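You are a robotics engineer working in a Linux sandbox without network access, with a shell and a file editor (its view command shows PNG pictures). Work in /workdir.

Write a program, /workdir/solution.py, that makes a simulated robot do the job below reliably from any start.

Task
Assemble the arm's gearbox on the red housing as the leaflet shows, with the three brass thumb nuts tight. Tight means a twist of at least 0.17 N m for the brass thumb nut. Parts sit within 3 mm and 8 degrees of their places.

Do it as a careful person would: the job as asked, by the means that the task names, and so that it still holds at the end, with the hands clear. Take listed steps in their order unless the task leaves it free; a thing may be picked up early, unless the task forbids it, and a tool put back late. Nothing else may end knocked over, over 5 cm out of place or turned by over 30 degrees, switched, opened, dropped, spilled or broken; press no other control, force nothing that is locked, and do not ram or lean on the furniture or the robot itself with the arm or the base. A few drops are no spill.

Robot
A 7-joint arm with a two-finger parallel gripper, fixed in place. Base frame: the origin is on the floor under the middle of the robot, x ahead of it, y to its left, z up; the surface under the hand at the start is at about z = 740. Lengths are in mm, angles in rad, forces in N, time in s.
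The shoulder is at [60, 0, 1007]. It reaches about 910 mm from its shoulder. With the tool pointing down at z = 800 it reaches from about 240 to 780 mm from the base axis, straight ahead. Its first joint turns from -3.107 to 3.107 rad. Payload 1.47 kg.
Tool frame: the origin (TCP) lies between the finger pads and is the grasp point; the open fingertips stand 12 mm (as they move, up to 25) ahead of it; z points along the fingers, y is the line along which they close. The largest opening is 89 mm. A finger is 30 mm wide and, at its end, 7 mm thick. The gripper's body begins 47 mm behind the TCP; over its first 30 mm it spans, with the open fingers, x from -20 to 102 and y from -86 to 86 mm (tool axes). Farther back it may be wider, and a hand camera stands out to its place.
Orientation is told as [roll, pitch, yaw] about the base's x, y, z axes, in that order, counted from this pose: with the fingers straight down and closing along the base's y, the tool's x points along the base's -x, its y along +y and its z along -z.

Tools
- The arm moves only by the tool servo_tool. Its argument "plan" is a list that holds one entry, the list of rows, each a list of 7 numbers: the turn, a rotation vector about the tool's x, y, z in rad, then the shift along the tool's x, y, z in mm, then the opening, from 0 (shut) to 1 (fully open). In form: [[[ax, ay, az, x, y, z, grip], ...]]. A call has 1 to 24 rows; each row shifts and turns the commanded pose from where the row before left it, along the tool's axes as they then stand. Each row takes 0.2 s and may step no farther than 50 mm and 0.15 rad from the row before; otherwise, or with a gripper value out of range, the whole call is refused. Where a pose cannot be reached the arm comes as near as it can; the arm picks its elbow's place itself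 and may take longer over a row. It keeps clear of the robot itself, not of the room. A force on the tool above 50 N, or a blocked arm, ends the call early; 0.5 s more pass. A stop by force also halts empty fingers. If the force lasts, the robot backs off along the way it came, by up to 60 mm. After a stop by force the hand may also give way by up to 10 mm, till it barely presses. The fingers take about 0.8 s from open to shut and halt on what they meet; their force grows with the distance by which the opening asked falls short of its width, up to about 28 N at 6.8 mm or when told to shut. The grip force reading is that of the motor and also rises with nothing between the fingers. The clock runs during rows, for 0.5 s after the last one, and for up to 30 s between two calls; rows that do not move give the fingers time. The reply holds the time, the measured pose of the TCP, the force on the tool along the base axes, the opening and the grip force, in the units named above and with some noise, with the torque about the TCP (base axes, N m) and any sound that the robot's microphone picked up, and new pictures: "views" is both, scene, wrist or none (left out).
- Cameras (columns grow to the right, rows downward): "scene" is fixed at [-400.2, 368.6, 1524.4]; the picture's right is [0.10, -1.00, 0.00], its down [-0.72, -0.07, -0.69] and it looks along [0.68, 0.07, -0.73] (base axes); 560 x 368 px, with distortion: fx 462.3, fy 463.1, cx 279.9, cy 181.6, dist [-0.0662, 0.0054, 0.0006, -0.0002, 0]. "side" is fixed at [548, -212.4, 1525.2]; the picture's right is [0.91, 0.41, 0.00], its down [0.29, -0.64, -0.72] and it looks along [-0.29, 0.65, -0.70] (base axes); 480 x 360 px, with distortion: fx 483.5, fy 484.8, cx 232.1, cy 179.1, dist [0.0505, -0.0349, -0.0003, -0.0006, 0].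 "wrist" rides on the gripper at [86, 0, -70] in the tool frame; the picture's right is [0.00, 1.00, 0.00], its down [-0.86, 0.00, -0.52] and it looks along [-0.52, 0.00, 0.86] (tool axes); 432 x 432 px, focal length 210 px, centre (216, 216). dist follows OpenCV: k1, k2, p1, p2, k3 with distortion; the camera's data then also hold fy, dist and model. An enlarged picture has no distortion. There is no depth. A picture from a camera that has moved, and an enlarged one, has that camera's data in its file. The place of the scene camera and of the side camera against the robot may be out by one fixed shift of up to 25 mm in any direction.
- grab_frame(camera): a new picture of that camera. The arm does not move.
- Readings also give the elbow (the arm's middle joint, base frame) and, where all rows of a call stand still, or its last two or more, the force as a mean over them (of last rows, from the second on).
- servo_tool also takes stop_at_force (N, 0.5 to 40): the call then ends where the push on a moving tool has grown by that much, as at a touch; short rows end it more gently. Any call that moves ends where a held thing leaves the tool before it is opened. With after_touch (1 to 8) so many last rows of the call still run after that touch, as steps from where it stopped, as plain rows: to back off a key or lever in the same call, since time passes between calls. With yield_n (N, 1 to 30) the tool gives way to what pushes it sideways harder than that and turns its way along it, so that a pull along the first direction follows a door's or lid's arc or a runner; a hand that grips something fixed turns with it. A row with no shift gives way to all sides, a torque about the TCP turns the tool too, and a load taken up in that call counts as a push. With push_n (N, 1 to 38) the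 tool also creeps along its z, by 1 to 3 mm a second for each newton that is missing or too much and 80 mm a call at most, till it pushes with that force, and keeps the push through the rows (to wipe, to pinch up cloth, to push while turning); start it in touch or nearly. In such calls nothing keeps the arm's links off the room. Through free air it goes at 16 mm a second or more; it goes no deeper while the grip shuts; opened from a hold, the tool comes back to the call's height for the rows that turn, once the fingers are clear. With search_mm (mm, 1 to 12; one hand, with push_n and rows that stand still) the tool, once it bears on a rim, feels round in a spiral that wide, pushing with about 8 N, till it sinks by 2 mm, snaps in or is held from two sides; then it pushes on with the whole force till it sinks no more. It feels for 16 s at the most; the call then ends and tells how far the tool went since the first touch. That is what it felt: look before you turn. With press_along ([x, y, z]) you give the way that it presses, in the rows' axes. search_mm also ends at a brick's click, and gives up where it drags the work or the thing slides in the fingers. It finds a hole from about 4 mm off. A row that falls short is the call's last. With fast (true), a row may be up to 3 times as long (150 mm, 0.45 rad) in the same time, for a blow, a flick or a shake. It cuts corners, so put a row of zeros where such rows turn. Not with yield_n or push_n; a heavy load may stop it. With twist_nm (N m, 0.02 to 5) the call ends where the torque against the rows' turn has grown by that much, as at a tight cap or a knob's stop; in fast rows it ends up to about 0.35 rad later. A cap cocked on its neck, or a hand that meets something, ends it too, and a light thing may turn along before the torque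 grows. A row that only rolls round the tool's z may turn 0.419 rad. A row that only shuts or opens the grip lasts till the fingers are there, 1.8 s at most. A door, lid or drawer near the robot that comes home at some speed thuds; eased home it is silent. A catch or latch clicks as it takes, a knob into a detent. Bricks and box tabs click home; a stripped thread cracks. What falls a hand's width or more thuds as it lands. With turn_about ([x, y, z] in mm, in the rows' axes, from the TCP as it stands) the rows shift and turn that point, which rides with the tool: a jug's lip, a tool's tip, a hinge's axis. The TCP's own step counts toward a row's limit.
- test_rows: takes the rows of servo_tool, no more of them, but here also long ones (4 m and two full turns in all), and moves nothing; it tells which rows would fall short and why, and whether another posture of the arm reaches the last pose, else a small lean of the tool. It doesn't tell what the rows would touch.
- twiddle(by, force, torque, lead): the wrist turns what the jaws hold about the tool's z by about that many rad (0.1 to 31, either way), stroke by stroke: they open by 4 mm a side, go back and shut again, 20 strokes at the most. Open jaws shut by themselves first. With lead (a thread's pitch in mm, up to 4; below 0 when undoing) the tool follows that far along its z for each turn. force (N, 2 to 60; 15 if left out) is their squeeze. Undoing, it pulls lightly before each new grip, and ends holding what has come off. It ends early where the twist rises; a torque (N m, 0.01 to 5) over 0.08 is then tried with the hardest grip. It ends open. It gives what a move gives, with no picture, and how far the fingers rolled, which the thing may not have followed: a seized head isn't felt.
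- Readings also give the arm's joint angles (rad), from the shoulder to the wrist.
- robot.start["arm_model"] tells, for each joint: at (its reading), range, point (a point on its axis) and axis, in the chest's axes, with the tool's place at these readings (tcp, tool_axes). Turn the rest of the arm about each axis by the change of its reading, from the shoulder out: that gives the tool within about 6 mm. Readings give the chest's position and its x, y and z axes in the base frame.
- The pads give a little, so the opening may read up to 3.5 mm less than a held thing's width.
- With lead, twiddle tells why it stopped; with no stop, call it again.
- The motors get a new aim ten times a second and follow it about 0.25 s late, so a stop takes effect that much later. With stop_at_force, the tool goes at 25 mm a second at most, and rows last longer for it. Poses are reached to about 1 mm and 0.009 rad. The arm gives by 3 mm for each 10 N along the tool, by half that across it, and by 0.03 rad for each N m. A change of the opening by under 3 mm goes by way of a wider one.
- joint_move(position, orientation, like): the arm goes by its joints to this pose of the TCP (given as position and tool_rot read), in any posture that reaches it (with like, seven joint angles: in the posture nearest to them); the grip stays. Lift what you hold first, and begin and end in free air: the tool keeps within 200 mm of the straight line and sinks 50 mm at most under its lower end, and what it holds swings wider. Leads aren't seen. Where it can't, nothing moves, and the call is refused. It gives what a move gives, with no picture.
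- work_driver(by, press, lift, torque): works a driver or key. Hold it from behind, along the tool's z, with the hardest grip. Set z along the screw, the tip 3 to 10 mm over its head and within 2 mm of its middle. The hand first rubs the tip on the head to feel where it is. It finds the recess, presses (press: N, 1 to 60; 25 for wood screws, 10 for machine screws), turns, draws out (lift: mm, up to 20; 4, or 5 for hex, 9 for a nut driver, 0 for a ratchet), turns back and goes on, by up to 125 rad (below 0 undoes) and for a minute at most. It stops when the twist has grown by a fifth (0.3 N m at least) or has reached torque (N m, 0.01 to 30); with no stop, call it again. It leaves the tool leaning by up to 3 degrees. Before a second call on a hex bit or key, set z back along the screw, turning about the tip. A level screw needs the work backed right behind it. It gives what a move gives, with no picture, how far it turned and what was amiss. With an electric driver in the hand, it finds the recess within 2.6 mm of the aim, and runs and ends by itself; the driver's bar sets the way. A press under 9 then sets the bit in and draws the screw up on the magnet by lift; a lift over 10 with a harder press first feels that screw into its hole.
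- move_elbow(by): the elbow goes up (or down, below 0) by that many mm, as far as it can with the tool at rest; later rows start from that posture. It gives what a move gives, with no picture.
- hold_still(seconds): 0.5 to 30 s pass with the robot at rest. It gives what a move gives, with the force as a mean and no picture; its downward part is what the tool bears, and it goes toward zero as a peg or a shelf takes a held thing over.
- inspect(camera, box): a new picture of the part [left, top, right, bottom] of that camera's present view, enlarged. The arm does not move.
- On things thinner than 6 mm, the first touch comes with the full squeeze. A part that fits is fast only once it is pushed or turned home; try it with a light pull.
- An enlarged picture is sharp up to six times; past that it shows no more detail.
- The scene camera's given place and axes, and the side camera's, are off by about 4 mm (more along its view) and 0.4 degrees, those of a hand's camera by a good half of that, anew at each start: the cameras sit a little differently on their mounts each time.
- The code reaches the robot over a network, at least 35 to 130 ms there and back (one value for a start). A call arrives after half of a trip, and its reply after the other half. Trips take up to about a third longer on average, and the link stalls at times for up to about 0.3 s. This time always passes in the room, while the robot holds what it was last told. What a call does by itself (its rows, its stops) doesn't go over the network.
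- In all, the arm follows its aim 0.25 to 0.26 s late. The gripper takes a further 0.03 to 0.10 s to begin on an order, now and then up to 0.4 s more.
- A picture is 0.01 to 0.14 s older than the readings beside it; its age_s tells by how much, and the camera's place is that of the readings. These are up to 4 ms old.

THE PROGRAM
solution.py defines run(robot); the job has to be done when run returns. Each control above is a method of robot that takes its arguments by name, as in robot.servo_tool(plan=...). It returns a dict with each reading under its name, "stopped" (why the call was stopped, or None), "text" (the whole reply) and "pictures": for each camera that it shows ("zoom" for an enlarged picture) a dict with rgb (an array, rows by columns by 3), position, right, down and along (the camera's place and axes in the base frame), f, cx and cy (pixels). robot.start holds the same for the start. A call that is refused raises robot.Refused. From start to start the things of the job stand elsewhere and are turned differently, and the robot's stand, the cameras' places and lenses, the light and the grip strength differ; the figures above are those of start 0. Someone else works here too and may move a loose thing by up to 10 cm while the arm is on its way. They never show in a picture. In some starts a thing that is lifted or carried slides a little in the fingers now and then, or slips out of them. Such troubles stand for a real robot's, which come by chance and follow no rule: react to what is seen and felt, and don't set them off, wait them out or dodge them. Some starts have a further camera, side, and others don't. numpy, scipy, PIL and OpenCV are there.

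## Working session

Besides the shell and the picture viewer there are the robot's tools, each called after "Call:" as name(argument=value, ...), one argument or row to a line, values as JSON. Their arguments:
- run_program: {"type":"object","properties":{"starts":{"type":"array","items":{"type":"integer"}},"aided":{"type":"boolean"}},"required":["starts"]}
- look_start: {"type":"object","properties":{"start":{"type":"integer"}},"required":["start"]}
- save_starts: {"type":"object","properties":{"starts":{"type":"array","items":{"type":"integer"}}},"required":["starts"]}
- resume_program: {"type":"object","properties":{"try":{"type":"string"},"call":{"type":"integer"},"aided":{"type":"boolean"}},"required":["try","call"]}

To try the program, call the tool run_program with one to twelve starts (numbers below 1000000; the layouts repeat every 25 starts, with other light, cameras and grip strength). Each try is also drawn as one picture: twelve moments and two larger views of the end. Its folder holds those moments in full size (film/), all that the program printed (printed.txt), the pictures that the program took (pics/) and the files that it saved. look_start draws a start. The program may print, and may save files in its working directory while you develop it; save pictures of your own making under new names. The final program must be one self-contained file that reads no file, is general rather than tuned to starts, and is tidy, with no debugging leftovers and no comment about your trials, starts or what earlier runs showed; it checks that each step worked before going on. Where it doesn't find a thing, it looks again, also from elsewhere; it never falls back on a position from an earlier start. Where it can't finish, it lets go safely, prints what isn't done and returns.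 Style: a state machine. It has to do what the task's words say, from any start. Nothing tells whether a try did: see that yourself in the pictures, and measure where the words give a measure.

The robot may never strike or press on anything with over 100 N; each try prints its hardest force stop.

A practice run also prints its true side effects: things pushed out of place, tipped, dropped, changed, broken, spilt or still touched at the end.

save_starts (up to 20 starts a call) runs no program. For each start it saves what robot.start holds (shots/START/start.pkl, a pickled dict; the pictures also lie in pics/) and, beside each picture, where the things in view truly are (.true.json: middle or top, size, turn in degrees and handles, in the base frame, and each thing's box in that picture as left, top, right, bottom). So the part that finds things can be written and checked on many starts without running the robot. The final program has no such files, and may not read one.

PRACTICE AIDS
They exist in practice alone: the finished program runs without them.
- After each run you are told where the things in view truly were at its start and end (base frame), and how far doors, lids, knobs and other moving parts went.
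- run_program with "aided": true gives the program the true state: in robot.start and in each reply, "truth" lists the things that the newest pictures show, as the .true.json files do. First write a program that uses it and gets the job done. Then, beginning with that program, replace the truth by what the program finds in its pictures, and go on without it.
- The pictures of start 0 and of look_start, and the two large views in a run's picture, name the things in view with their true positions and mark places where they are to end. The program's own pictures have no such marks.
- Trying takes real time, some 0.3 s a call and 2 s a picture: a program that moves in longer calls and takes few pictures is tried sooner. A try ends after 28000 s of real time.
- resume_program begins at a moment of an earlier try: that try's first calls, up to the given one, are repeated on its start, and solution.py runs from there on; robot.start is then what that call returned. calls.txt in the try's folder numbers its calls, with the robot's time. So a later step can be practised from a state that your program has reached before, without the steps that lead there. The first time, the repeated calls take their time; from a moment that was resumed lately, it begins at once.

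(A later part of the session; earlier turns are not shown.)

```bash
cd /workdir/dev; cat s1_core.py
```

```text
"""Assembles the joint gearbox on the red housing, in the leaflet's order.

The hand camera is calibrated on the housing and the table is surveyed. Each part is then
measured from close by, gripped, checked in the hand, eased into place under a force guard
and checked again in a picture. Lengths are in mm, angles in rad, forces in N.
"""
from collections import namedtuple
from copy import copy
from dataclasses import dataclass, replace
from functools import cache
from itertools import product

import cv2
import numpy as np
from scipy.ndimage import gaussian_filter1d
from scipy.optimize import least_squares
from scipy.spatial.transform import Rotation

TURN = 2 * np.pi
UP = np.array([0.0, 0.0, 1.0])

# The robot.
SHOULDER, SHOULDER_HEIGHT = np.array([60.0, 0.0]), 1007.0
FULL_OPENING = 89.0
ROLL_RANGE, SHORTEST_STRETCH, LONGEST_STRETCH = 2.9, 150.0, 641.0
CAMERA_PLACE = np.array([85.6, 0.0, -70.5])
CAMERA_AXES = Rotation.from_matrix([[0, -0.8561, -0.5168], [1, 0, 0], [0, -0.5168, 0.8561]]).as_matrix()
CAMERA_FOCAL, CAMERA_SIZE = 210.1, 432

# The housing. Heights count from the top of its red plate.
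TABLE_GUESS, PLATE_HEIGHT, PLATE_RADIUS, PLATE_THICKNESS = 740.0, 58.0, 70.0, 8.0
FOOT_HALF_SIDE, FOOT_HEIGHT, MOTOR_RADIUS = 55.0, 6.0, 38.0
PIN_CIRCLE, PIN_TOP, SHAFT_TOP = 46.0, 22.0, 24.0
STUD_CIRCLE, POST_TOP, STUD_TOP = 61.0, 23.0, 40.0
PIN_ANGLES = np.arange(7) * TURN / 7
STUD_ANGLES = np.radians([90.0, 210.0, 330.0])
ECCENTRICITY = 3.0

# The leaflet stands behind the housing, on a card that leans back.
LEAFLET_HALF_WIDTH, LEAFLET_HEIGHT, LEAFLET_SLOPE = 210.0, 265.0, 0.364


class Setback(Exception):
    """A step did not go as planned; the job looks again and tries anew."""


class GiveUp(Exception):
    """The job cannot be finished."""


def wrap(angle, period=TURN):
    return (angle + period / 2) % period - period / 2


def unit(angle):
    return np.stack([np.cos(angle), np.sin(angle)], axis=-1)


def bearing_of(vector):
    return np.arctan2(vector[..., 1], vector[..., 0])


def length(vector):
    return np.linalg.norm(vector, axis=-1)


def normalised(vector):
    return vector / (length(vector)[..., None] + 1e-9)


def at_height(xy, z):
    xy = np.asarray(xy, float)
    return np.concatenate([xy, np.broadcast_to(z, xy.shape[:-1])[..., None]], axis=-1)


def about_z(angle):
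    c, s = np.cos(angle), np.sin(angle)
    return np.array([[c, -s, 0], [s, c, 0], [0, 0, 1.0]])


def azimuth(point):
    return bearing_of(np.asarray(point)[:2] - SHOULDER)


def tool_axes(heading, lean=0.0):
    """Tool axes with the camera side toward `heading`; `lean` points the fingers that way too."""
    c, s = np.cos(lean), np.sin(lean)
    return about_z(heading) @ np.array([[c, 0, s], [0, -1.0, 0], [s, 0, -c]])


def fingertip(opening):
    """How far the fingertips stand ahead of the TCP."""
    return float(np.interp(opening, [0, 27, 44, 65, 89], [25.0, 25.0, 23.7, 19.8, 12.0]))


class Pose(namedtuple("Pose", "place heading lean", defaults=[0.0])):
    """A pose of the TCP. The heading is not wrapped: it counts on as the wrist rolls."""

    @property
    def axes(self):
        return tool_axes(self.heading, self.lean)

    def shifted(self, step):
        return self._replace(place=self.place + step)

    def at(self, z):
        return self._replace(place=at_height(self.place[:2], z))

    def toward(self, goal, share):
        return Pose(*(here + share * (there - here) for here, there in zip(self, goal)))

    def drawn_in(self, distance):
        return self.shifted(at_height(-distance * unit(azimuth(self.place)), 0.0))

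    @property
    def stretch(self):
        """The distance from the shoulder to the wrist."""
        along = self.axes[:, 2]
        flange = self.place - 247 * along - at_height(SHOULDER, SHOULDER_HEIGHT)
        return np.hypot(flange @ along, length(np.cross(flange, along)) - 76)

    def reach_margin(self):
        """How much farther out or in the arm could go; negative where it cannot come."""
        if abs(self.heading - azimuth(self.place)) > ROLL_RANGE:
            return -1000.0
        return min(LONGEST_STRETCH - self.stretch, self.stretch - SHORTEST_STRETCH)


class Arm:
    """Moves the tool through absolute poses and keeps track of the commanded one."""

    def __init__(self, robot):
        self.robot = robot
        self.reading = robot.start
        self.grip = min(1.0, self.width / FULL_OPENING)
        self.holding = 0.0   # the opening that the held part gives
        self.resync()

    @property
    def place(self):
        return np.array(self.reading["position"], float)

    @property
    def axes(self):
        return Rotation.from_euler("xyz", self.reading["tool_rot"]).as_matrix() @ np.diag([-1.0, 1, -1])

    @property
    def width(self):
        return self.reading["grip_width"]

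    @property
    def force(self):
        return np.array(self.reading["wrist_force"], float)

    @property
    def pose(self):
        """The commanded pose."""
        x = self.aim_axes[:, 0]
        joints = self.reading["joint angles"]
        rough = azimuth(self.aim_place) - joints[6]
        return Pose(self.aim_place.copy(), rough + wrap(bearing_of(x) - rough), np.arcsin(x[2]))

    def resync(self, share=1.0):
        """Draws the believed command toward the measured pose."""
        if share == 1.0:
            self.aim_place, self.aim_axes = self.place, self.axes
            return
        self.aim_place = self.aim_place + share * (self.place - self.aim_place)
        error = Rotation.from_matrix(self.aim_axes.T @ self.axes).as_rotvec()
        self.aim_axes = self.aim_axes @ Rotation.from_rotvec(share * error).as_matrix()

    def call(self, tool, **arguments):
        reply = getattr(self.robot, tool)(**arguments)
        if "position" in reply:
            self.reading = reply
        return reply

    def _rows(self, poses, step):
        """Rows that lead through the poses, easing in and out on each leg."""
        rows, here = [], self.pose
        for goal in poses:
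            span = max(length(goal.place - here.place) / step,
                       np.hypot(goal.heading - here.heading, goal.lean - here.lean) / 0.13)
            count = max(1, int(np.ceil(span)))
            shares = np.ones(1) if span < 0.3 else np.r_[0.5, np.ones(count), 0.5]
            for share in np.cumsum(shares) / shares.sum():
                pose = here.toward(goal, share)
                turn = Rotation.from_matrix(self.aim_axes.T @ pose.axes).as_rotvec()
                turn *= min(1.0, 0.149 / max(length(turn), 1e-9))
                rows.append([*turn, *(self.aim_axes.T @ (pose.place - self.aim_place)), self.grip])
                self.aim_place = pose.place
                self.aim_axes = self.aim_axes @ Rotation.from_rotvec(turn).as_matrix()
            here = goal
        return rows

    def _still(self, count):
        return [[0, 0, 0, 0, 0, 0, self.grip]] * count

    def _send(self, rows, **options):
        """Sends the rows and returns why they were stopped, or None."""
        for first in range(0, len(rows), 24):
            plan = [[[float(value) for value in row] for row in rows[first:first + 24]]]
            stopped = self.call("servo_tool", plan=plan, **options)["stopped"]
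            if self.holding and ("left the tool" in (stopped or "") or self.width < self.holding - 3.5):
                self.holding = 0.0
                raise Setback("it slipped out of the fingers")
            if stopped:
                return stopped
        return None

    def move(self, *poses, step=45.0):
        """Goes through the poses in free air."""
        for way, tolerance in ((poses, 3), (poses[-1:], 6)):
            stopped = self._send(self._rows(way, step) + self._still(1))
            missed = length(self.place - self.aim_place)
            if stopped or missed > 15:
                break
            self.resync(0.25 if missed < 3 else 1.0)
            if missed < tolerance:
                return
        raise Setback(stopped or f"the hand ended {missed:.0f} mm from its aim")

    def feel(self, goal, force, step=4.0):
        """Goes toward a pose until something pushes back; tells whether something did."""
        start = self.aim_place
        stopped = self._send(self._rows([goal], step), stop_at_force=force)
        if stopped:
            way = (goal.place - start) / max(length(goal.place - start), 1e-9)
            self.aim_place = start + way * ((self.place - start) @ way)
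        return bool(stopped)

    def press(self, force, rows=5, **options):
        """Pushes along the fingers with a steady force."""
        self._send(self._still(rows), push_n=force, **options)
        self.resync()

    def ease_off(self):
        """Lifts the hand till what it holds has just come off its seat."""
        seat = self.place[2]
        for _ in range(5):
            if self.place[2] < seat + 0.7:
                self.feel(self.pose.shifted(1.5 * UP), 15, step=2)
        self.aim_place = at_height(self.aim_place[:2], self.place[2])

    def set_opening(self, width):
        self.grip, self.holding = float(np.clip(width / FULL_OPENING, 0, 1)), 0.0
        self._send(self._still(1))

    def shut(self):
        self.set_opening(0)
        self.holding = self.width

    def tidy_elbow(self):
        """Brings the elbow back over the arm's plane where it has wandered off."""
        joints = list(self.reading["joint angles"])
        if abs(joints[2]) < 0.6:
            return
        pose = self.pose
        like = [azimuth(pose.place), joints[1], 0.0, joints[3], 0.0, joints[5],
                azimuth(pose.place) - pose.heading]
        try:
            self.call("joint_move", position=self.reading["position"],
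                      orientation=self.reading["tool_rot"], like=[float(q) for q in like])
        except self.robot.Refused:
            return
        self.resync()
```

```bash
cd /workdir/dev; cat s2_vision.py
```

```text
# ---------------------------------------------------------------- pictures

class View:
    """A picture with its lens and the camera's place."""

    def __init__(self, picture, place=None, axes=None):
        self.image = picture["rgb"].astype(np.float32)
        self.focal = np.array([picture["f"], picture.get("fy", picture["f"])])
        self.centre = np.array([picture["cx"], picture["cy"]]) - 0.5
        self.distortion = picture.get("dist", [0.0, 0.0])[:2]
        self.tool_place, self.tool_axes = place, axes
        self.eye = np.array(picture["position"], float)
        self.axes = np.array([picture["right"], picture["down"], picture["along"]], float).T

    def mounted(self, mount):
        """Places a hand camera's view from the tool's pose and the mount's six errors."""
        self.eye, self.axes = camera_pose(self.tool_place, self.tool_axes, mount)
        return self

    def pixels(self, points):
        local = (points - self.eye) @ self.axes
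        flat = local[..., :2] / np.maximum(local[..., 2:], 1e-3)
        square = np.minimum((flat ** 2).sum(-1, keepdims=True), 2.0)
        k1, k2 = self.distortion
        return self.centre + self.focal * flat * (1 + k1 * square + k2 * square ** 2)

    def on_level(self, pixels, z):
        """Where the rays through these pixels meet the level z."""
        rays = at_height((pixels - self.centre) / self.focal, 1.0) @ self.axes.T
        return (self.eye + rays * ((z - self.eye[2]) / rays[..., 2])[..., None])[..., :2]

    def colours(self, points):
        """The colours seen at points in space; nan outside the picture."""
        where = np.clip(self.pixels(points), -9, 9999).astype(np.float32)
        grid = where.reshape(-1, where.shape[-2], 2)
        found = cv2.remap(self.image, grid, None, cv2.INTER_LINEAR, borderValue=(np.nan,) * 3)
        return found.reshape(points.shape)

    def plan(self, middle, half, z, step):
        """The level z seen from straight above: the grid's places and their colours."""
        line = np.arange(-round(half / step), round(half / step) + 1) * step
        grid = np.stack(np.meshgrid(middle[0] + line, middle[1] + line), axis=-1)
        return grid, self.colours(at_height(grid, z))

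    def edges(self, points, normals, reach, feature=None):
        """Along each normal, the place where the feature falls (or the colour changes) most
        steeply, and how steeply."""
        line, step = np.linspace(-reach, reach, 41, retstep=True)
        profile = self.colours(points[:, None] + line[:, None] * normals[:, None])
        values = feature(profile) if feature else np.sqrt(profile + 10) / 5
        slope = gaussian_filter1d(values, max(1.0, 0.12 / step), axis=1, order=1) / step
        fall = np.nan_to_num(-slope if feature else length(slope))
        best = np.clip(fall.argmax(axis=1), 1, 39)
        before, peak, after = (fall[np.arange(len(best)), best + k] for k in (-1, 0, 1))
        fine = np.clip(0.5 * (before - after) / np.minimum(before - 2 * peak + after, -1e-9), -1, 1)
        return line[best] + step * fine, np.where(np.isfinite(profile).all(axis=(1, 2)), peak, 0.0)


def camera_pose(tool_place, axes, mount):
    return (tool_place + axes @ (CAMERA_PLACE + mount[:3]),
            axes @ CAMERA_AXES @ Rotation.from_rotvec(mount[3:]).as_matrix())


def redness(colour):
    r, g, b = np.moveaxis(colour, -1, 0)
    return np.clip((r - 1.4 * g - 0.6 * np.abs(g - b)) / (r + 25), 0, 1)


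def greenness(colour):
    r, g, b = np.moveaxis(colour, -1, 0)
    return np.minimum(g - r, 2.5 * (g - b)) / (g + 15)


def greyness(colour):
    return colour.min(axis=-1) / (colour.max(axis=-1) + 10)


def steel_on_red(colour):
    return np.clip((colour[..., 1] / (colour[..., 0] + 8) - 0.4) / 0.3, 0, 1)


def ring(radius, z, count=60, middle=(0.0, 0.0)):
    """Points of a level circle and their outward normals."""
    way = unit(np.arange(count) * TURN / count)
    return at_height(middle + radius * way, z), at_height(way, 0.0)


def contrast(view, points, normals, width):
    """How much the colour changes across each edge, from 0 to 1."""
    sides = [np.log(view.colours(points + sign * width * normals) + 25) for sign in (1, -1)]
    change = np.nan_to_num(length(sides[0] - sides[1]))
    return change / (change + 0.3)


def band_mean(values, inner, outer, step):
    """The mean of a plan's values over an annulus round every place."""
    line = np.arange(-np.ceil(outer / step), np.ceil(outer / step) + 1) * step
    distance = np.hypot(*np.meshgrid(line, line))
    kernel = ((distance >= inner) & (distance <= outer)).astype(np.float32)
    return cv2.filter2D(np.nan_to_num(values).astype(np.float32), -1, kernel / kernel.sum(),
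                        borderType=cv2.BORDER_CONSTANT)


# ---------------------------------------------------------------- the housing

@dataclass
class Housing:
    middle: np.ndarray
    top: float
    angle: float = 0.0

    @property
    def table(self):
        return self.top - PLATE_HEIGHT

    @property
    def pins(self):
        return self.middle + PIN_CIRCLE * unit(self.angle + PIN_ANGLES)

    @property
    def studs(self):
        return self.middle + STUD_CIRCLE * unit(self.angle + STUD_ANGLES)

    def hides(self, eye, point, margin=-3.0):
        """Whether the plate, or what stands on it, lies between the eye and a point below it."""
        levels = self.top + np.array([[-PLATE_THICKNESS], [15.0], [30.0]])
        shares = (levels - point[2]) / (eye[2] - point[2])
        return length((point + shares * (eye - point))[:, :2] - self.middle).min() < PLATE_RADIUS + margin


def spot_plate(view, around, half):
    """The likeliest place of the red plate in a view, and how well it fits (up to 1)."""
    grid, colour = view.plan(around, half, TABLE_GUESS + PLATE_HEIGHT, 3.0)
    red = (np.nan_to_num(redness(colour)) > 0.25).astype(np.float32)
    score = band_mean(red, 0, PLATE_RADIUS, 3.0) - band_mean(red, PLATE_RADIUS + 3, PLATE_RADIUS + 25, 3.0)
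    best = np.unravel_index(score.argmax(), score.shape)
    return grid[best], float(score[best])


def rim_pixels(view, housing, reach):
    """Pixels on the plate's upper edge, where that edge is its outline."""
    points, normals = ring(PLATE_RADIUS, housing.top, 90, housing.middle)
    shift, strength = view.edges(points, normals, reach, lambda c: c[..., 0] - c[..., 1])
    good = (((points - view.eye) * normals).sum(axis=1) > 5) & (strength > 0.3 * np.percentile(strength, 70))
    return view.pixels(points + shift[:, None] * normals)[good & (strength > 5)]


def pin_pixel(view, place, z):
    """The pixel in the middle of a pin's bright end, or None where it is not seen alone."""
    for _ in range(3):
        grid, colour = view.plan(place, 4.6, z, 0.2)
        weight = steel_on_red(colour) * (length(grid - place) < 4.6)
        area = weight.sum() * 0.04
        if not area > 5:
            return None
        place = (grid * weight[..., None]).sum(axis=(0, 1)) / weight.sum()
    return view.pixels(at_height(place, z)) if 18 < area < 38 else None


def housing_angle(views, housing):
    """The housing's turn, from the seven pins and then from the three studs."""
    def seen(angles, radius, z, feature):
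        points = at_height(housing.middle + radius * unit(angles), housing.top + z)
        return sum(np.nan_to_num(feature(view.colours(points))).sum(axis=1) for view in views)

    trials = np.radians(np.arange(0, 360 / 7, 0.25))
    score = sum(seen(trials[:, None] + PIN_ANGLES, PIN_CIRCLE + d, PIN_TOP - 1, steel_on_red) for d in (-2, 0, 2))
    trials = trials[gaussian_filter1d(score, 6, mode="wrap").argmax()] + PIN_ANGLES
    score = sum(seen(trials[:, None] + STUD_ANGLES, STUD_CIRCLE, z, greyness) for z in range(26, 41, 2))
    return trials[score.argmax()]


def calibrate(views, housing):
    """Fits the housing's pose and the camera's mount to several views of the bare housing."""
    def model(x):
        return Housing(x[:2], x[2], x[3]), x[4:]

    def misfit(x):
        housing, mount = model(x)
        errors = [mount[:3] / 30, mount[3:] / 0.1, [(housing.table - TABLE_GUESS) / 10]]
        for view, rim, pins in observed:
            view.mounted(mount)
            errors.append(0.5 * (length(view.on_level(rim, housing.top) - housing.middle) - PLATE_RADIUS + 0.2))
            errors += [view.on_level(pixel, housing.top + PIN_TOP - 1) - housing.pins[k] for k, pixel in pins]
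        return np.concatenate(errors)

    x = np.r_[housing.middle, housing.top, np.zeros(7)]
    for stage, reach in enumerate((10, 4, 2, 1.5)):
        housing, mount = model(x)
        views = [view.mounted(mount) for view in views]
        if stage == 2:
            x[3] = housing.angle = housing_angle(views, housing)
        observed = []
        for view in views:
            pins = [(k, pin_pixel(view, pin, housing.top + PIN_TOP - 1))
                    for k, pin in enumerate(housing.pins) if stage >= 2]
            observed.append((view, rim_pixels(view, housing, reach), [p for p in pins if p[1] is not None]))
        fit = least_squares(misfit, x, loss="soft_l1", f_scale=0.2, x_scale=[1, 1, 1, 0.01, 1, 1, 1, 0.01, 0.01, 0.01])
        x = fit.x
    pins_seen = sum(len(pins) for _, _, pins in observed)
    if pins_seen < 3 * len(views) or np.median(np.abs(fit.fun)) > 0.25:
        raise Setback("the pictures do not fit the housing")
    return model(x)


def edge_facing(view, middle, facing, start, end):
    """Improves a guess of the direction in which a short straight edge faces. The edge is sought
    from a bright face at `start` toward `end`, both counted from the middle."""
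    along, across = np.linspace(start, end, 200), np.linspace(-1.7, 1.7, 24)
    for _ in range(2):
        grid = along[:, None] * unit(facing) + across[:, None, None] * unit(facing + TURN / 4)
        shade = np.nan_to_num(view.colours(middle + at_height(grid, 0.0))[..., 1])
        edge = along[(shade < 0.35 * np.median(shade[:, :40]) + 0.65 * shade.min(axis=1).mean()).argmax(axis=1)]
        line = np.polyfit(across, edge, 1)
        if np.std(edge - np.polyval(line, across)) < 0.25:
            facing = facing - np.arctan(line[0])
    return facing


def shaft_flat(view, housing):
    """The direction in which the flat of the drive shaft faces."""
    points, normals = ring(3.6, housing.top + SHAFT_TOP - 0.7, 120, housing.middle)
    shift, _ = view.edges(points, normals, 1.8, steel_on_red)
    outline = points[:, :2] + shift[:, None] * normals[:, :2] - housing.middle

    def misfit(x):
        local = outline - x[:2]
        return np.maximum(length(local) - 4.0, local @ unit(x[2]) - 3.0) - x[3]

    fits = [least_squares(misfit, [0, 0, angle, 0], loss="soft_l1", f_scale=0.05)
            for angle in np.arange(8) * TURN / 8]
    best = min(fits, key=lambda fit: fit.cost)
    if np.abs(best.fun).mean() > 0.2:
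        raise Setback("the shaft's flat is not clear")
    return edge_facing(view, at_height(housing.middle, housing.top + SHAFT_TOP), best.x[2], 0.5, 4.5)


def mat_direction(view, housing):
    """The direction from the robot across the green mat."""
    grid, colour = view.plan(housing.middle, 330, housing.table, 3.0)
    green = (np.nan_to_num(greenness(colour)) > 0.12).astype(np.uint8)
    offsets = (grid - housing.middle)[cv2.morphologyEx(green, cv2.MORPH_OPEN, np.ones((3, 3), np.uint8)) > 0]
    if len(offsets) < 3000:
        return azimuth(housing.middle)
    trials = azimuth(housing.middle) + np.radians(np.arange(-44, 45))
    return trials[np.ptp(np.percentile(offsets @ unit(trials).T, [1.5, 98.5], axis=0), axis=0).argmin()]


class Leaflet(namedtuple("Leaflet", "foot facing quality")):
    """The middle of its lower edge, and the direction from its front to its back."""

    def gap(self, points):
        back, side, rise = np.moveaxis((points - self.foot) @ about_z(self.facing), -1, 0)
        return np.max([LEAFLET_SLOPE * rise - back, np.abs(side) - LEAFLET_HALF_WIDTH, rise - LEAFLET_HEIGHT], axis=0)

    def hides(self, eye, point):
        return self.gap(np.linspace(eye, point, 30)).min() < 0


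def find_leaflet(view, housing, outward):
    """Fits the leaflet's lower edge and sides to a view."""
    across, up = np.linspace(-0.95, 0.95, 12) * LEAFLET_HALF_WIDTH, np.linspace(5, 90, 6)
    slant = np.array([LEAFLET_SLOPE, 0, 1])
    points = np.array([[0, y, 0] for y in across]
                      + [[0, y, 0] + z * slant for y in (-LEAFLET_HALF_WIDTH, LEAFLET_HALF_WIDTH) for z in up])
    normals = np.array([[1, 0, 0]] * 12 + [[0, 1, 0]] * 12)
    places = np.stack(np.meshgrid(np.arange(130, 290, 3.0), np.arange(-130, 131, 4.0), 0), axis=-1).reshape(-1, 3)
    feet = at_height(housing.middle, housing.table) + places @ about_z(outward).T
    facings = outward + np.radians(np.arange(-14, 14.1, 1.0))
    scores = np.array([contrast(view, feet[:, None] + points @ about_z(facing).T, normals @ about_z(facing).T, 4.0)
                       .mean(axis=1) for facing in facings])
    facing, foot = np.unravel_index(scores.argmax(), scores.shape)
    return Leaflet(feet[foot], facings[facing], float(scores.max()))
```

```bash
cd /workdir/dev; cat s2b_parts.py
```

```text
# ---------------------------------------------------------------- the parts

def hoop(radius, z, middle=(0.0, 0.0)):
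    return ring(radius, z, int(np.clip(4 * radius, 24, 90)), middle)


def outline(xy, z):
    """Points and normals of a closed level curve."""
    along = np.roll(xy, -1, axis=0) - np.roll(xy, 1, axis=0)
    return at_height(xy, z), at_height(along[:, ::-1] * [1, -1] / length(along)[:, None], 0.0)


def d_hole():
    points, normals = ring(4.7, 11.8, 48, (-ECCENTRICITY, 0.0))
    flat = points[:, 0] > 0.7
    points[flat, 0], normals[flat] = 0.7, (1, 0, 0)
    return points, normals


def disc_lobes():
    angles = np.arange(120) * TURN / 120
    return outline((38 + 3 * np.cos(6 * angles) - 0.25 * np.cos(12 * angles))[:, None] * unit(angles), 8.0)


def brassiness(colour):
    r, g, b = np.moveaxis(colour, -1, 0)
    yellow = np.clip(4 * (g - b) / (r + 20), 0, 1) * (r > g)
    return np.maximum(yellow, np.clip((np.minimum(r, g) - 170) / 30, 0, 1))


def blueness(colour):
    r, g, b = np.moveaxis(colour, -1, 0)
    return np.clip(0.5 + 6 * (b - np.maximum(r, g)) / (b + 15), 0, 1)


def paleness(colour):
    return np.clip((greyness(colour) - 0.55) / 0.12, 0, 1) * np.clip(colour.min(axis=-1) / 40 - 1.5, 0, 1)


def dullness(colour):
    r, g, _ = np.moveaxis(colour, -1, 0)
    return np.clip(2.5 - 10 * np.ptp(colour, axis=-1) / (g + 25), 0, 1) * (g - r < 0.15 * g + 2)


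@dataclass(frozen=True, eq=False)
class Kind:
    """A kind of part. Heights count from its underside, angles from its marked direction."""
    name: str
    radius: float
    height: float
    waist: float          # the diameter that the fingers hold
    tips: float           # the height of the fingertips on it
    body: tuple           # (inner radius, outer radius, bottom, top) of the rings that it is made of
    circles: tuple        # (radius, height) of its clearest centred edges
    face: tuple           # (inner radius, outer radius, height) of an even face ...
    tint: object          # ... and the test for that face's colour
    marks: tuple = ()     # edges that tell its turn
    period: float = 0.0   # the turn after which it looks the same; 0 for a round part
    feet: float = 0.0     # how far out it stands on lobes or pins
    fine: tuple = ()      # circles that serve better from close by

    @property
    def rims(self):
        """(radius, height) of the corners of its outline."""
        return [(outer, z) for _, outer, *ends in self.body for z in ends] + [(self.feet, 0.0)]

    @property
    def reversible(self):
        return len(self.body) == 1

    def holds(self, points, margin):
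        """Whether points, in the part's axes, lie within a margin of its body or bore."""
        out, z = length(points[..., :2]), points[..., 2]
        return np.any([(out < outer + margin) & (z > bottom - margin) & (z < top + margin)
                       for _, outer, bottom, top in self.body], axis=0)

    def depth(self, axes):
        """How far it reaches below its centre, for each of these directions of its axis."""
        return np.max([radius * length(axes[..., :2]) - (z - self.height / 2) * axes[..., 2]
                       for radius, z in self.rims], axis=0)


SIXTHS = unit(np.arange(6) * TURN / 6)
CAM = Kind("cam", 10, 12, 20, 3, ((0, 10, 0, 12),), ((9.5, 11.8),), (6, 9, 12), brassiness, (d_hole(),), TURN)
BEARING = Kind("bearing", 15, 12, 30, 3, ((10.5, 15, 0, 12),), ((10.5, 12), (15, 12)), (12.2, 13.2, 12), blueness,
               fine=((11.6, 12), (13.8, 12)))
DISC = Kind("disc", 41, 18, 40, 9.5, ((15.5, 38, 0, 8), (15.5, 19.7, 8, 18)), ((15.5, 18),), (16, 22, 18), blueness,
            (disc_lobes(), *(hoop(6.2, 8, 27 * way) for way in SIXTHS)), TURN / 6, 41)
ROLLER = Kind("roller", 8, 20, 16, 10, ((3.2, 8, 0, 20),), ((8, 19), (3.2, 19)), (4.5, 7, 20), paleness,
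              fine=((7.55, 19.8), (3.7, 19.8)))
FLANGE = Kind("flange", 33, 48, 28, 30, ((0, 33, 16, 21), (5.3, 14, 21, 48)), ((32.5, 21), (5.3, 48)), (17, 31, 21),
              paleness, tuple(hoop(0.9, 21, 27 * way) for way in SIXTHS), TURN / 6, 30)
COVER = Kind("cover", 70, 17, 44, 6.5, ((39.7, 54, 0, 5), (15, 21.7, 0, 17)),
             ((54, 5), (39.7, 5), (21.5, 17), (15, 17)), (41, 52, 5), dullness,
             tuple(hoop(3.6, 5, STUD_CIRCLE * way) for way in SIXTHS[::2]), TURN / 3)
NUT = Kind("nut", 12, 14, 24, 4.5, ((3.6, 7, 0, 4.5), (3.6, 11.8, 4.5, 14)), ((11.35, 14), (3.9, 14)), (4.5, 10.5, 14),
           brassiness)
KINDS = (CAM, BEARING, DISC, ROLLER, FLANGE, COVER, NUT)


@dataclass(eq=False)
class Part:
    """A part, with the middle of its underside at `place`."""
    kind: Kind
    place: np.ndarray
    turn: float = 0.0
    quality: float = 0.0
    axis: tuple = (0.0, 0.0, 1.0)

    @property
    def axes(self):
        hinge = at_height(unit(bearing_of(np.array(self.axis)) + TURN / 4), 0.0)
        return Rotation.from_rotvec(self.tilt * hinge).as_matrix() @ about_z(self.turn)

    @property
    def tilt(self):
        return np.arccos(np.clip(self.axis[2], -1, 1))

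    @property
    def top(self):
        return self.place + self.kind.height * np.array(self.axis)

    @property
    def centre(self):
        return (self.place + self.top) / 2

    def placed(self, contours):
        """The points and normals of these edges where the part is."""
        points, normals = (np.concatenate(side) for side in zip(*contours))
        axes = self.axes
        return self.place + points @ axes.T, normals @ axes.T

    def hull(self):
        """Points all over the part's outside."""
        rings = [ring(radius, z, 8 + int(radius)) for rim, z in self.kind.rims
                 for radius in np.linspace(rim, 0, 2 + int(rim / 7))]
        if self.kind is COVER:
            rings += [ring(9, 0.0, 8, STUD_CIRCLE * way) for way in SIXTHS[::2]]
        return self.placed(rings)[0]


def edge_field(colour):
    """The direction of a plan's edges as a doubled angle, of size 1 where the edge is clear."""
    shade = np.log(colour + 25)
    field = (np.nan_to_num(np.gradient(shade, axis=1) + 1j * np.gradient(shade, axis=0)) ** 2).sum(axis=-1)
    return field / (np.abs(field) + 0.012)


def roundness(field, radius, step):
    """For every place of a plan, how well its edges follow a circle round it (up to 1)."""
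    line = np.arange(-np.ceil(radius / step) - 2, np.ceil(radius / step) + 3) * step
    offset = line + 1j * line[:, None]
    weight = np.exp(-0.5 * ((np.abs(offset) - radius) / (0.5 * step)) ** 2)
    kernel = weight / weight.sum() * np.exp(2j * np.angle(offset))
    return sum(cv2.filter2D(side(field).astype(np.float32), -1, side(kernel).astype(np.float32),
                            borderType=cv2.BORDER_CONSTANT) for side in (np.real, np.imag))


def spot_parts(view, kind, middle, half, level, step):
    """The likeliest places of a kind of part that stands on this level, the best first."""
    inner, outer, face = kind.face
    plans = {z: view.plan(middle, half + kind.radius, level + z, step) for z in {face, *(z for _, z in kind.circles)}}
    fields = {z: edge_field(plans[z][1]) for z in {z for _, z in kind.circles}}
    score = np.mean([roundness(fields[z], radius, step) for radius, z in kind.circles], axis=0)
    grid, colour = plans[face]
    score *= band_mean(kind.tint(colour), inner, outer, step) * (np.abs(grid - middle[:2]).max(axis=-1) < half)
    peaks = (score > 0.2) & (score == cv2.dilate(score, np.ones((int(12 / step),) * 2, np.uint8)))
    return [Part(kind, at_height(grid[peaks][k], level), 0.0, float(score[peaks][k]))
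            for k in np.argsort(-score[peaks])[:8]]


def find_turn(view, part, trials):
    """The one of these turns at which the part's marks show best."""
    edges = [Part(part.kind, part.place, turn).placed(part.kind.marks) for turn in trials]
    points, normals = (np.stack(side) for side in zip(*edges))
    return trials[contrast(view, points, normals, 0.8).mean(axis=1).argmax()]


def fit_edges(view, part, contours, reach, shown=None):
    """Shifts and turns the part till these edges lie on the picture's. Each edge may look a
    little wider or narrower than it is. The quality is the share of points that agree."""
    points, normals = part.placed(contours)
    group = np.repeat(np.eye(len(contours)), [len(c[0]) for c in contours], axis=0)
    shift, strength = view.edges(points, normals, reach)
    arm = points - part.place
    rates = np.c_[normals[:, :2], arm[:, 0] * normals[:, 1] - arm[:, 1] * normals[:, 0], group]
    wanted = np.ones(len(points), bool) if shown is None else shown(points)
    trust = wanted * strength / (strength + 0.2)
    pixel = length(part.place - view.eye) / view.focal[0]
    scatter = 0.2 + 0.25 * pixel
    prior = np.diag(np.r_[0.01, 0.01, 1.0, np.full(len(contours), 0.3)])
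    weight = trust
    for spread in scatter * np.array([4, 3, 2, 1.5, 1, 1, 1]):
        x = np.linalg.solve(rates.T @ (rates * weight[:, None]) + prior, rates.T @ (weight * shift))
        weight = trust / (1 + ((shift - rates @ x) / spread) ** 2) ** 2
    agree = (np.abs(shift - rates @ x) < 1.5 * scatter) & (np.abs(group @ x[3:]) < 0.8) & (strength > 0.08)
    return Part(part.kind, part.place + at_height(x[:2], 0.0), part.turn + x[2],
                float(agree[wanted].sum() / max(wanted.sum(), 1)))


def measure_part(view, part, shown=None, leeway=None):
    """The part's exact place and turn, from a guess that is good to about 2 mm.
    With `leeway`, its turn is known to that much."""
    kind = part.kind
    contours = [hoop(radius, z) for radius, z in kind.fine or kind.circles]
    part = fit_edges(view, part, contours, 1.1 if kind is BEARING else 2.0, shown)
    if kind.marks:
        span = kind.period / 2 if leeway is None else leeway
        part.turn = find_turn(view, part, part.turn + np.arange(-span, span, kind.period / 120))
        contours += kind.marks
    for reach in (1.1, 1.0):
        part = fit_edges(view, part, contours, reach, shown)
    return part


def find_part(view, kind, around, half, shown=None):
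    """The best fitting part of this kind near a place, on that place's level; or None."""
    spots = spot_parts(view, kind, around, half, around[2], 0.5)[:3]
    parts = [(spot.quality, measure_part(view, spot, shown)) for spot in spots]
    parts = [(score * part.quality, part) for score, part in parts if part.quality > 0.55]
    return max(parts, key=lambda pair: pair[0])[1] if parts else None


def loose_parts(view, middle, half, housing):
    """All parts that stand on the table in a view."""
    parts = []
    for kind in KINDS:
        for spot in spot_parts(view, kind, middle, half, housing.table, 0.9):
            if spot.quality > 0.33 and not housing.hides(view.eye, spot.top):
                part = measure_part(view, spot)
                part.quality *= spot.quality
                parts.append(part)
    return [part for part in parts if part.quality > (0.3 if part.kind in (BEARING, COVER) else 0.45)]


def sift(parts):
    """Keeps one sighting of each place: a large part before a small one, else the clearest."""
    kept = []
    for part in sorted(parts, key=lambda part: (part.kind.radius < 30, -part.quality)):
        if all(length(part.place - other.place) > 0.75 * part.kind.radius + 0.9 * other.kind.radius
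               or other.kind is COVER and cover_gap(other, part.place) > 5 for other in kept):
            kept.append(part)
    return kept


def cover_gap(cover, point):
    """How far a point lies outside the cover's ring and lugs."""
    lugs = cover.place[:2] + STUD_CIRCLE * unit(cover.turn + np.arange(3) * TURN / 3)
    return min(length(point[:2] - cover.place[:2]) - 54, length(point[:2] - lugs).min() - 9)
```

```bash
cd /workdir/dev; sed -n 1,330p s4_job.py
```

```text
# ---------------------------------------------------------------- the job

@dataclass(eq=False)
class Step:
    """A part to be fitted, and the height of its underside over the red plate in the end."""
    kind: Kind
    number: int
    seat: float


STEPS = (Step(CAM, 0, 0.0), Step(BEARING, 0, 0.0), Step(DISC, 0, 0.0), *(Step(ROLLER, k, 0.0) for k in range(7)),
         Step(FLANGE, 0, 2.0), Step(COVER, 0, POST_TOP), *(Step(NUT, k, POST_TOP + 5) for k in range(3)))
MAT_SPOTS = ((-100, -290), (100, -290), (100, -100), (100, 100), (100, 290), (-100, 290), (-100, 100), (-100, -100))
FRINGE_SPOTS = ((-100, -480), (100, -480), (290, -400), (290, -200), (290, 200), (290, 400), (100, 480), (-100, 480))
LOW_LOOKOUT, HIGH_LOOKOUT, CARRY_HEIGHT = 290.0, 420.0, 26.0   # over the table
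THREAD_START, THREAD_PITCH = 34.0, 1.0   # a nut's height as it first bears on its stud, and its way in a turn
SNUG_TORQUE, FIRM_TORQUES = 0.2, (0.25, 0.3, 0.3, 0.23)
CAM_DRAW, CAM_LEEWAY = 6.0, 0.085   # how far the hand draws to square the cam, and the turn that may be left
STATES_PER_STEP = 90


class Job:
    """The state machine. Each state is a method that returns the next state."""

    def __init__(self, robot):
        self.arm = Arm(robot)
        self.home = self.arm.pose
        self.mount = np.zeros(6)
        self.housing = self.leaflet = None
        self.outward = self.flat = 0.0   # the directions across the mat and of the shaft's flat
        self.todo = list(STEPS)
        self.loose = []      # the parts that are known to lie about
        self.fitted = []     # the parts in their seats
        self.part = None     # the part being worked on, where it was last
        self.held = None     # that part in the tool's axes, while it is in the fingers
        self.rest_lean = 0.0
        self.goal = None     # the pose that brings the held part to its seat
        self.lookouts, self.leads, self.examined, self.doubts = [], [], [], []   # of a search for a lost part
        self.begin_step()

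    def begin_step(self):
        self.visits = 0
        self.failures = []   # the states that met a setback
        self.grasps = []     # the poses in which the hand went for a part
        self.regripped = self.twisted = False

    def run(self):
        state = self.find_housing
        try:
            while state:
                state = self.advance(state)
        except GiveUp as reason:
            self.let_go()
            print(f"Not done, as {reason}: " + ", ".join(step.kind.name for step in self.todo))

    def advance(self, state):
        self.visits += state not in (self.search, self.examine)
        if self.visits > STATES_PER_STEP:
            raise GiveUp("a step failed again and again")
        try:
            return state()
        except (Setback, self.arm.robot.Refused, ValueError) as trouble:
            print(f"{self.part.kind.name if self.part else 'start'}: {trouble}")
            self.failures.append(state)
            return self.recover

    # ---- helpers

    @property
    def step(self):
        return self.todo[0]

    @property
    def others(self):
        return [part for part in self.loose if part is not self.part] + self.fitted

    @property
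    def room(self):
        return Room(self.housing, self.leaflet, self.others)

    @property
    def floor(self):
        """The level at which the empty hand passes over everything."""
        return self.housing.top + 85

    def on_mat(self, out, aside):
        """The place on the table that lies so far beyond the housing and to its left."""
        return at_height(self.housing.middle, self.housing.table) + about_z(self.outward) @ [out, aside, 0]

    def stands(self, part):
        """Whether a part stands upright on the table."""
        return part.tilt < 0.15 and part.place[2] < self.housing.table + 3

    def missing(self, kind):
        """Whether fewer parts of a kind are known to lie about than are still to be fitted."""
        return sum(part.kind is kind for part in self.loose) < sum(step.kind is kind for step in self.todo)

    def seat_of(self, step):
        """The part of this step as it is to sit."""
        housing, kind = self.housing, step.kind
        place, turn = housing.middle, 0.0
        if kind is CAM:
            place, turn = housing.middle + ECCENTRICITY * unit(self.flat), self.flat
        elif kind in (BEARING, DISC):
            place, turn = self.fitted[0].place[:2], housing.angle - wrap(self.flat - housing.angle) / 6 + TURN / 12
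        elif kind is ROLLER:
            place = housing.pins[step.number]
        elif kind is FLANGE:
            turn = self.fitted[2].turn
        elif kind is COVER:
            turn = housing.angle + STUD_ANGLES[0]
        else:
            place = housing.studs[step.number]
        return Part(kind, at_height(place, housing.top + step.seat), turn)

    def in_world(self, held):
        place, axes = self.arm.place, self.arm.axes
        return Part(held.kind, place + axes @ held.place, held.turn + bearing_of(axes[:, 0]), 0.0, axes @ held.axis)

    def load(self):
        """Points all over the held part, in the tool's axes."""
        return (self.in_world(self.held).hull() - self.arm.place) @ self.arm.axes

    def height(self):
        """Of the held part's underside over the red plate."""
        return self.in_world(self.held).place[2] - self.housing.top

    def travel(self, goal):
        """Takes the empty hand to a pose, by a way that passes over the gearbox and round the leaflet."""
        arm = self.arm
        way_down = way_up(goal, self.floor)[::-1] + [goal]
        way = way_up(arm.pose, self.floor)
        hand = hand_points(round(arm.width), round(arm.width))
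        arm.move(*way, *way_round([arm.pose, *way][-1], way_down[0], self.leaflet, hand))
        arm.tidy_elbow()
        if way_down[1:]:
            arm.move(*way_down[1:])

    def convey(self, goal):
        """Carries the held part to a pose, slowly and no higher than it has to go."""
        arm, load = self.arm, self.load()
        cruise = self.housing.table + CARRY_HEIGHT - min((load @ pose.axes[2]).min() for pose in (arm.pose, goal))
        load = np.concatenate([load, hand_points(arm.width, arm.width)])
        arm.move(*self.room.route(arm.pose, goal, load, cruise), step=25)

    def snap(self, target=None, half=None):
        """A picture of the hand camera: all of it, or enlarged round a target."""
        arm = self.arm
        if target is None:
            picture = arm.call("grab_frame", camera="wrist")["pictures"]["wrist"]
        else:
            eye, axes = camera_pose(arm.place, arm.axes, self.mount)
            corners = (target + ring(half, 0.0, 16)[0] - eye) @ axes
            pixels = CAMERA_SIZE / 2 + CAMERA_FOCAL * corners[:, :2] / np.maximum(corners[:, 2:], 1.0)
            side = int(np.clip(np.ptp(pixels, axis=0).max(), 72, CAMERA_SIZE))
            left, top = np.clip((pixels.min(axis=0) + pixels.max(axis=0) - side) / 2, 0, CAMERA_SIZE - side)
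            box = [int(left), int(top), int(left) + side, int(top) + side]
            picture = arm.call("inspect", camera="wrist", box=box)["pictures"]["zoom"]
        return View(picture, arm.place, arm.axes).mounted(self.mount)

    def look_down(self, kind, place):
        """A close picture of a place from nearly straight above."""
        eye = at_height(place[:2], max(self.housing.table + 232, place[2] + 170))
        heading = azimuth(place)
        away = place[:2] - self.housing.middle
        if PLATE_RADIUS < length(away) < 95 + kind.radius:
            eye[:2] += 25 * away / length(away)
        eye[:2] += max(0.0, kind.radius - 35) * unit(heading)
        poses = camera_at(eye, heading), overhead_pose(place, 240)
        self.travel(next(filter(self.is_free, poses), overhead_pose(place, HIGH_LOOKOUT)))
        return self.snap(place + kind.face[2] * UP, kind.radius + 14)

    def overhead_lookout(self, place):
        """A place on the table, and the pose from which to look for things round it."""
        spot = at_height(place[:2], self.housing.table)
        pose = overhead_pose(spot, LOW_LOOKOUT)
        return spot, pose if self.is_free(pose) else overhead_pose(spot, HIGH_LOOKOUT)

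    def mat_lookouts(self):
        return [self.overhead_lookout(self.on_mat(*spot)) for spot in MAT_SPOTS]

    def fringe_lookouts(self):
        """Lookouts for the table round the mat, from above whatever else stands there."""
        spots = [self.on_mat(*spot) for spot in FRINGE_SPOTS]
        return [(spot, overhead_pose(spot, HIGH_LOOKOUT)) for spot in spots if length(spot[:2] - SHOULDER) < 1020]

    def slanting_lookouts(self):
        """Lookouts all round the housing that also show the table under the red plate."""
        housing, lookouts = self.housing, []
        for heading in azimuth(housing.middle) + np.array([-2.6, -1.55, -0.5, 0.5, 1.55, 2.6]):
            poses = [camera_at(at_height(housing.middle + out * unit(heading), housing.table + 225), heading)
                     for out in (210, 180, 150, 120)]
            spot = at_height(housing.middle + 100 * unit(heading), housing.table)
            lookouts += [(spot, pose) for pose in poses if self.is_free(pose)][:1]
        return lookouts

    def is_free(self, pose):
        """Whether the open hand can come to a pose above the gearbox."""
        hand = pose.place + hand_points(0, FULL_OPENING) @ pose.axes.T
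        return pose.reach_margin() > 0 and self.leaflet.gap(hand).min() > 15

    def look_wide(self, spot, pose):
        self.travel(pose)
        return self.snap(spot, 150)

    def parts_in(self, view, spot):
        """The parts that stand round a spot, leaving out those pictured on the leaflet."""
        return [part for part in loose_parts(view, spot, 170, self.housing)
                if not self.leaflet.hides(view.eye, part.top)]

    def look_round(self, kind, place):
        """Close pictures of a place from up to four sides."""
        housing, poses = self.housing, []
        for turn, out in product(np.arange(-2.8, 2.9, 0.4), (-80, 0, 45, 90, 140, 190)):
            heading = azimuth(place) + turn
            eye = at_height(place[:2] + out * unit(heading), housing.top + 185)
            pose = camera_at(eye, heading, 0.45 * (out < 0))
            if self.is_free(pose):
                poses.append((eye, pose))
        for margin in (-3, 3, min(kind.radius, 14)) * bool(place[2] < housing.top):
            clear = [(eye, pose) for eye, pose in poses if not housing.hides(eye, place, margin)]
            poses = clear if len(clear) > 2 or margin < 0 else poses
        chosen = sorted(poses, key=lambda pair: length(pair[0] - place) + abs(pair[1].heading - azimuth(place)))[:1]
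        for _ in range(3 * len(chosen)):
            chosen.append(max(poses, key=lambda pair: min(length(pair[0] - eye) for eye, _ in chosen)
                              - 2 * length(pair[0] - place) - 8 * abs(pair[1].heading - azimuth(place))))
        views = []
        for pose in sorted((pose for _, pose in chosen), key=lambda pose: pose.heading) or [overhead_pose(place, 240)]:
            try:
                self.travel(pose)
                views.append(self.snap(place, 1.2 * kind.radius + 25))
            except Setback:
                self.arm.resync()
        return views or [self.snap()]

    def clear_of_fingers(self, view):
        """A test for the points that the fingers do not hide from the hand camera."""
        width = self.arm.width

        def shown(points):
            shares = np.linspace(0, 0.6, 25)[:, None, None]
            x, y, z = np.moveaxis((points + shares * (view.eye - points) - view.tool_place) @ view.tool_axes, -1, 0)
            return ~((np.abs(x) < 17) & (z < 26) & (np.abs(np.abs(y) - width / 2 - 8) < 9)).any(axis=0)
        return shown

    # ---- states: finding things

    def find_housing(self):
        arm = self.arm
        views = [View(picture) for picture in arm.robot.start["pictures"].values()]
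        guesses = sorted((spot_plate(view, SHOULDER + [200, 0], 750) for view in views), key=lambda g: -g[1])
        places = [place for place, score in guesses if score > 0.2]
        places += [SHOULDER + 520 * unit(angle) for angle in (0.5, 0.0, 1.0, -0.5, 1.5, -1.0, -1.5)]
        for place in places:
            for _ in range(2):
                arm.move(overhead_pose(at_height(place, TABLE_GUESS), 400))
                view = self.snap()
                seen, score = spot_plate(view, place, 400)
                if score < 0.4:
                    break
                if score > 0.7 and length(seen - place) < 80:
                    self.housing = Housing(seen, TABLE_GUESS + PLATE_HEIGHT)
                    self.outward = mat_direction(view, self.housing)
                    return self.measure_housing
                place = seen
        raise GiveUp("the red housing was not found")

    def measure_housing(self):
        arm, middle = self.arm, at_height(self.housing.middle, self.housing.top)
        views = []
        for turn, lean, back, height in ((0.0, 0.3, 0, 190), (1.0, 0.0, 70, 170), (2.0, -0.15, 70, 170),
                                         (0.7, 0.0, 10, 250), (-0.8, 0.3, -20, 180), (-2.0, 0.0, 50, 165),
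                                         (-1.0, 0.0, 0, 165)):
            heading = azimuth(middle) + turn
            pose = camera_at(middle + at_height(back * unit(heading), height), heading, lean)
            if pose.reach_margin() > 0:
                arm.move(pose)
                views.append(self.snap(middle, 85))
        self.housing, self.mount = calibrate(views, self.housing)
        shaft = at_height(self.housing.middle, self.housing.top + SHAFT_TOP)
        self.flat = shaft_flat(self.snap(shaft, 10), self.housing)
        return self.measure_leaflet

    def measure_leaflet(self):
        """Finds the leaflet, which the hand has to keep clear of."""
        fits = []
        for aside in (0, -120, 120):
            self.arm.move(*way_across(self.arm.pose, overhead_pose(self.on_mat(130, aside), HIGH_LOOKOUT)))
            fits.append(find_leaflet(self.snap(), self.housing, self.outward))
            if fits[-1].quality > 0.4:
                break
        self.leaflet = max(fits, key=lambda fit: fit.quality)
        return self.survey

    def survey(self):
        """Lists the parts on the mat, and those on the table round it if any is missing."""
        seen = []
        for lookouts in (self.mat_lookouts(), self.fringe_lookouts()):
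            seen += [part for spot, pose in lookouts for part in self.parts_in(self.look_wide(spot, pose), spot)]
            self.loose = sift(seen)
            if not any(map(self.missing, KINDS)):
                break
        return self.choose

    def choose(self):
        """Takes up the next step with a fallen part if there is one, else with the nearest."""
        if not self.todo:
            return self.park
        seat = self.seat_of(self.step)
        parts = [part for part in self.loose if part.kind is seat.kind]
        if not parts:
            self.part = seat
            return self.begin_search
        self.part = min(parts, key=lambda part: (self.stands(part), length(part.place - seat.place)
                                                 - 200 * min(part.quality, 0.7)))
        return self.locate if self.stands(self.part) else self.begin_search

    def locate(self):
        guess = self.part
        self.arm.set_opening(guess.kind.waist + 16)
        part = find_part(self.look_down(guess.kind, guess.place), guess.kind, guess.place, 8)
        if part is None:
            raise Setback("it is not where it was")
        self.loose[self.loose.index(guess)] = self.part = part
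        return self.grip

    # ---- states: fitting a part
```

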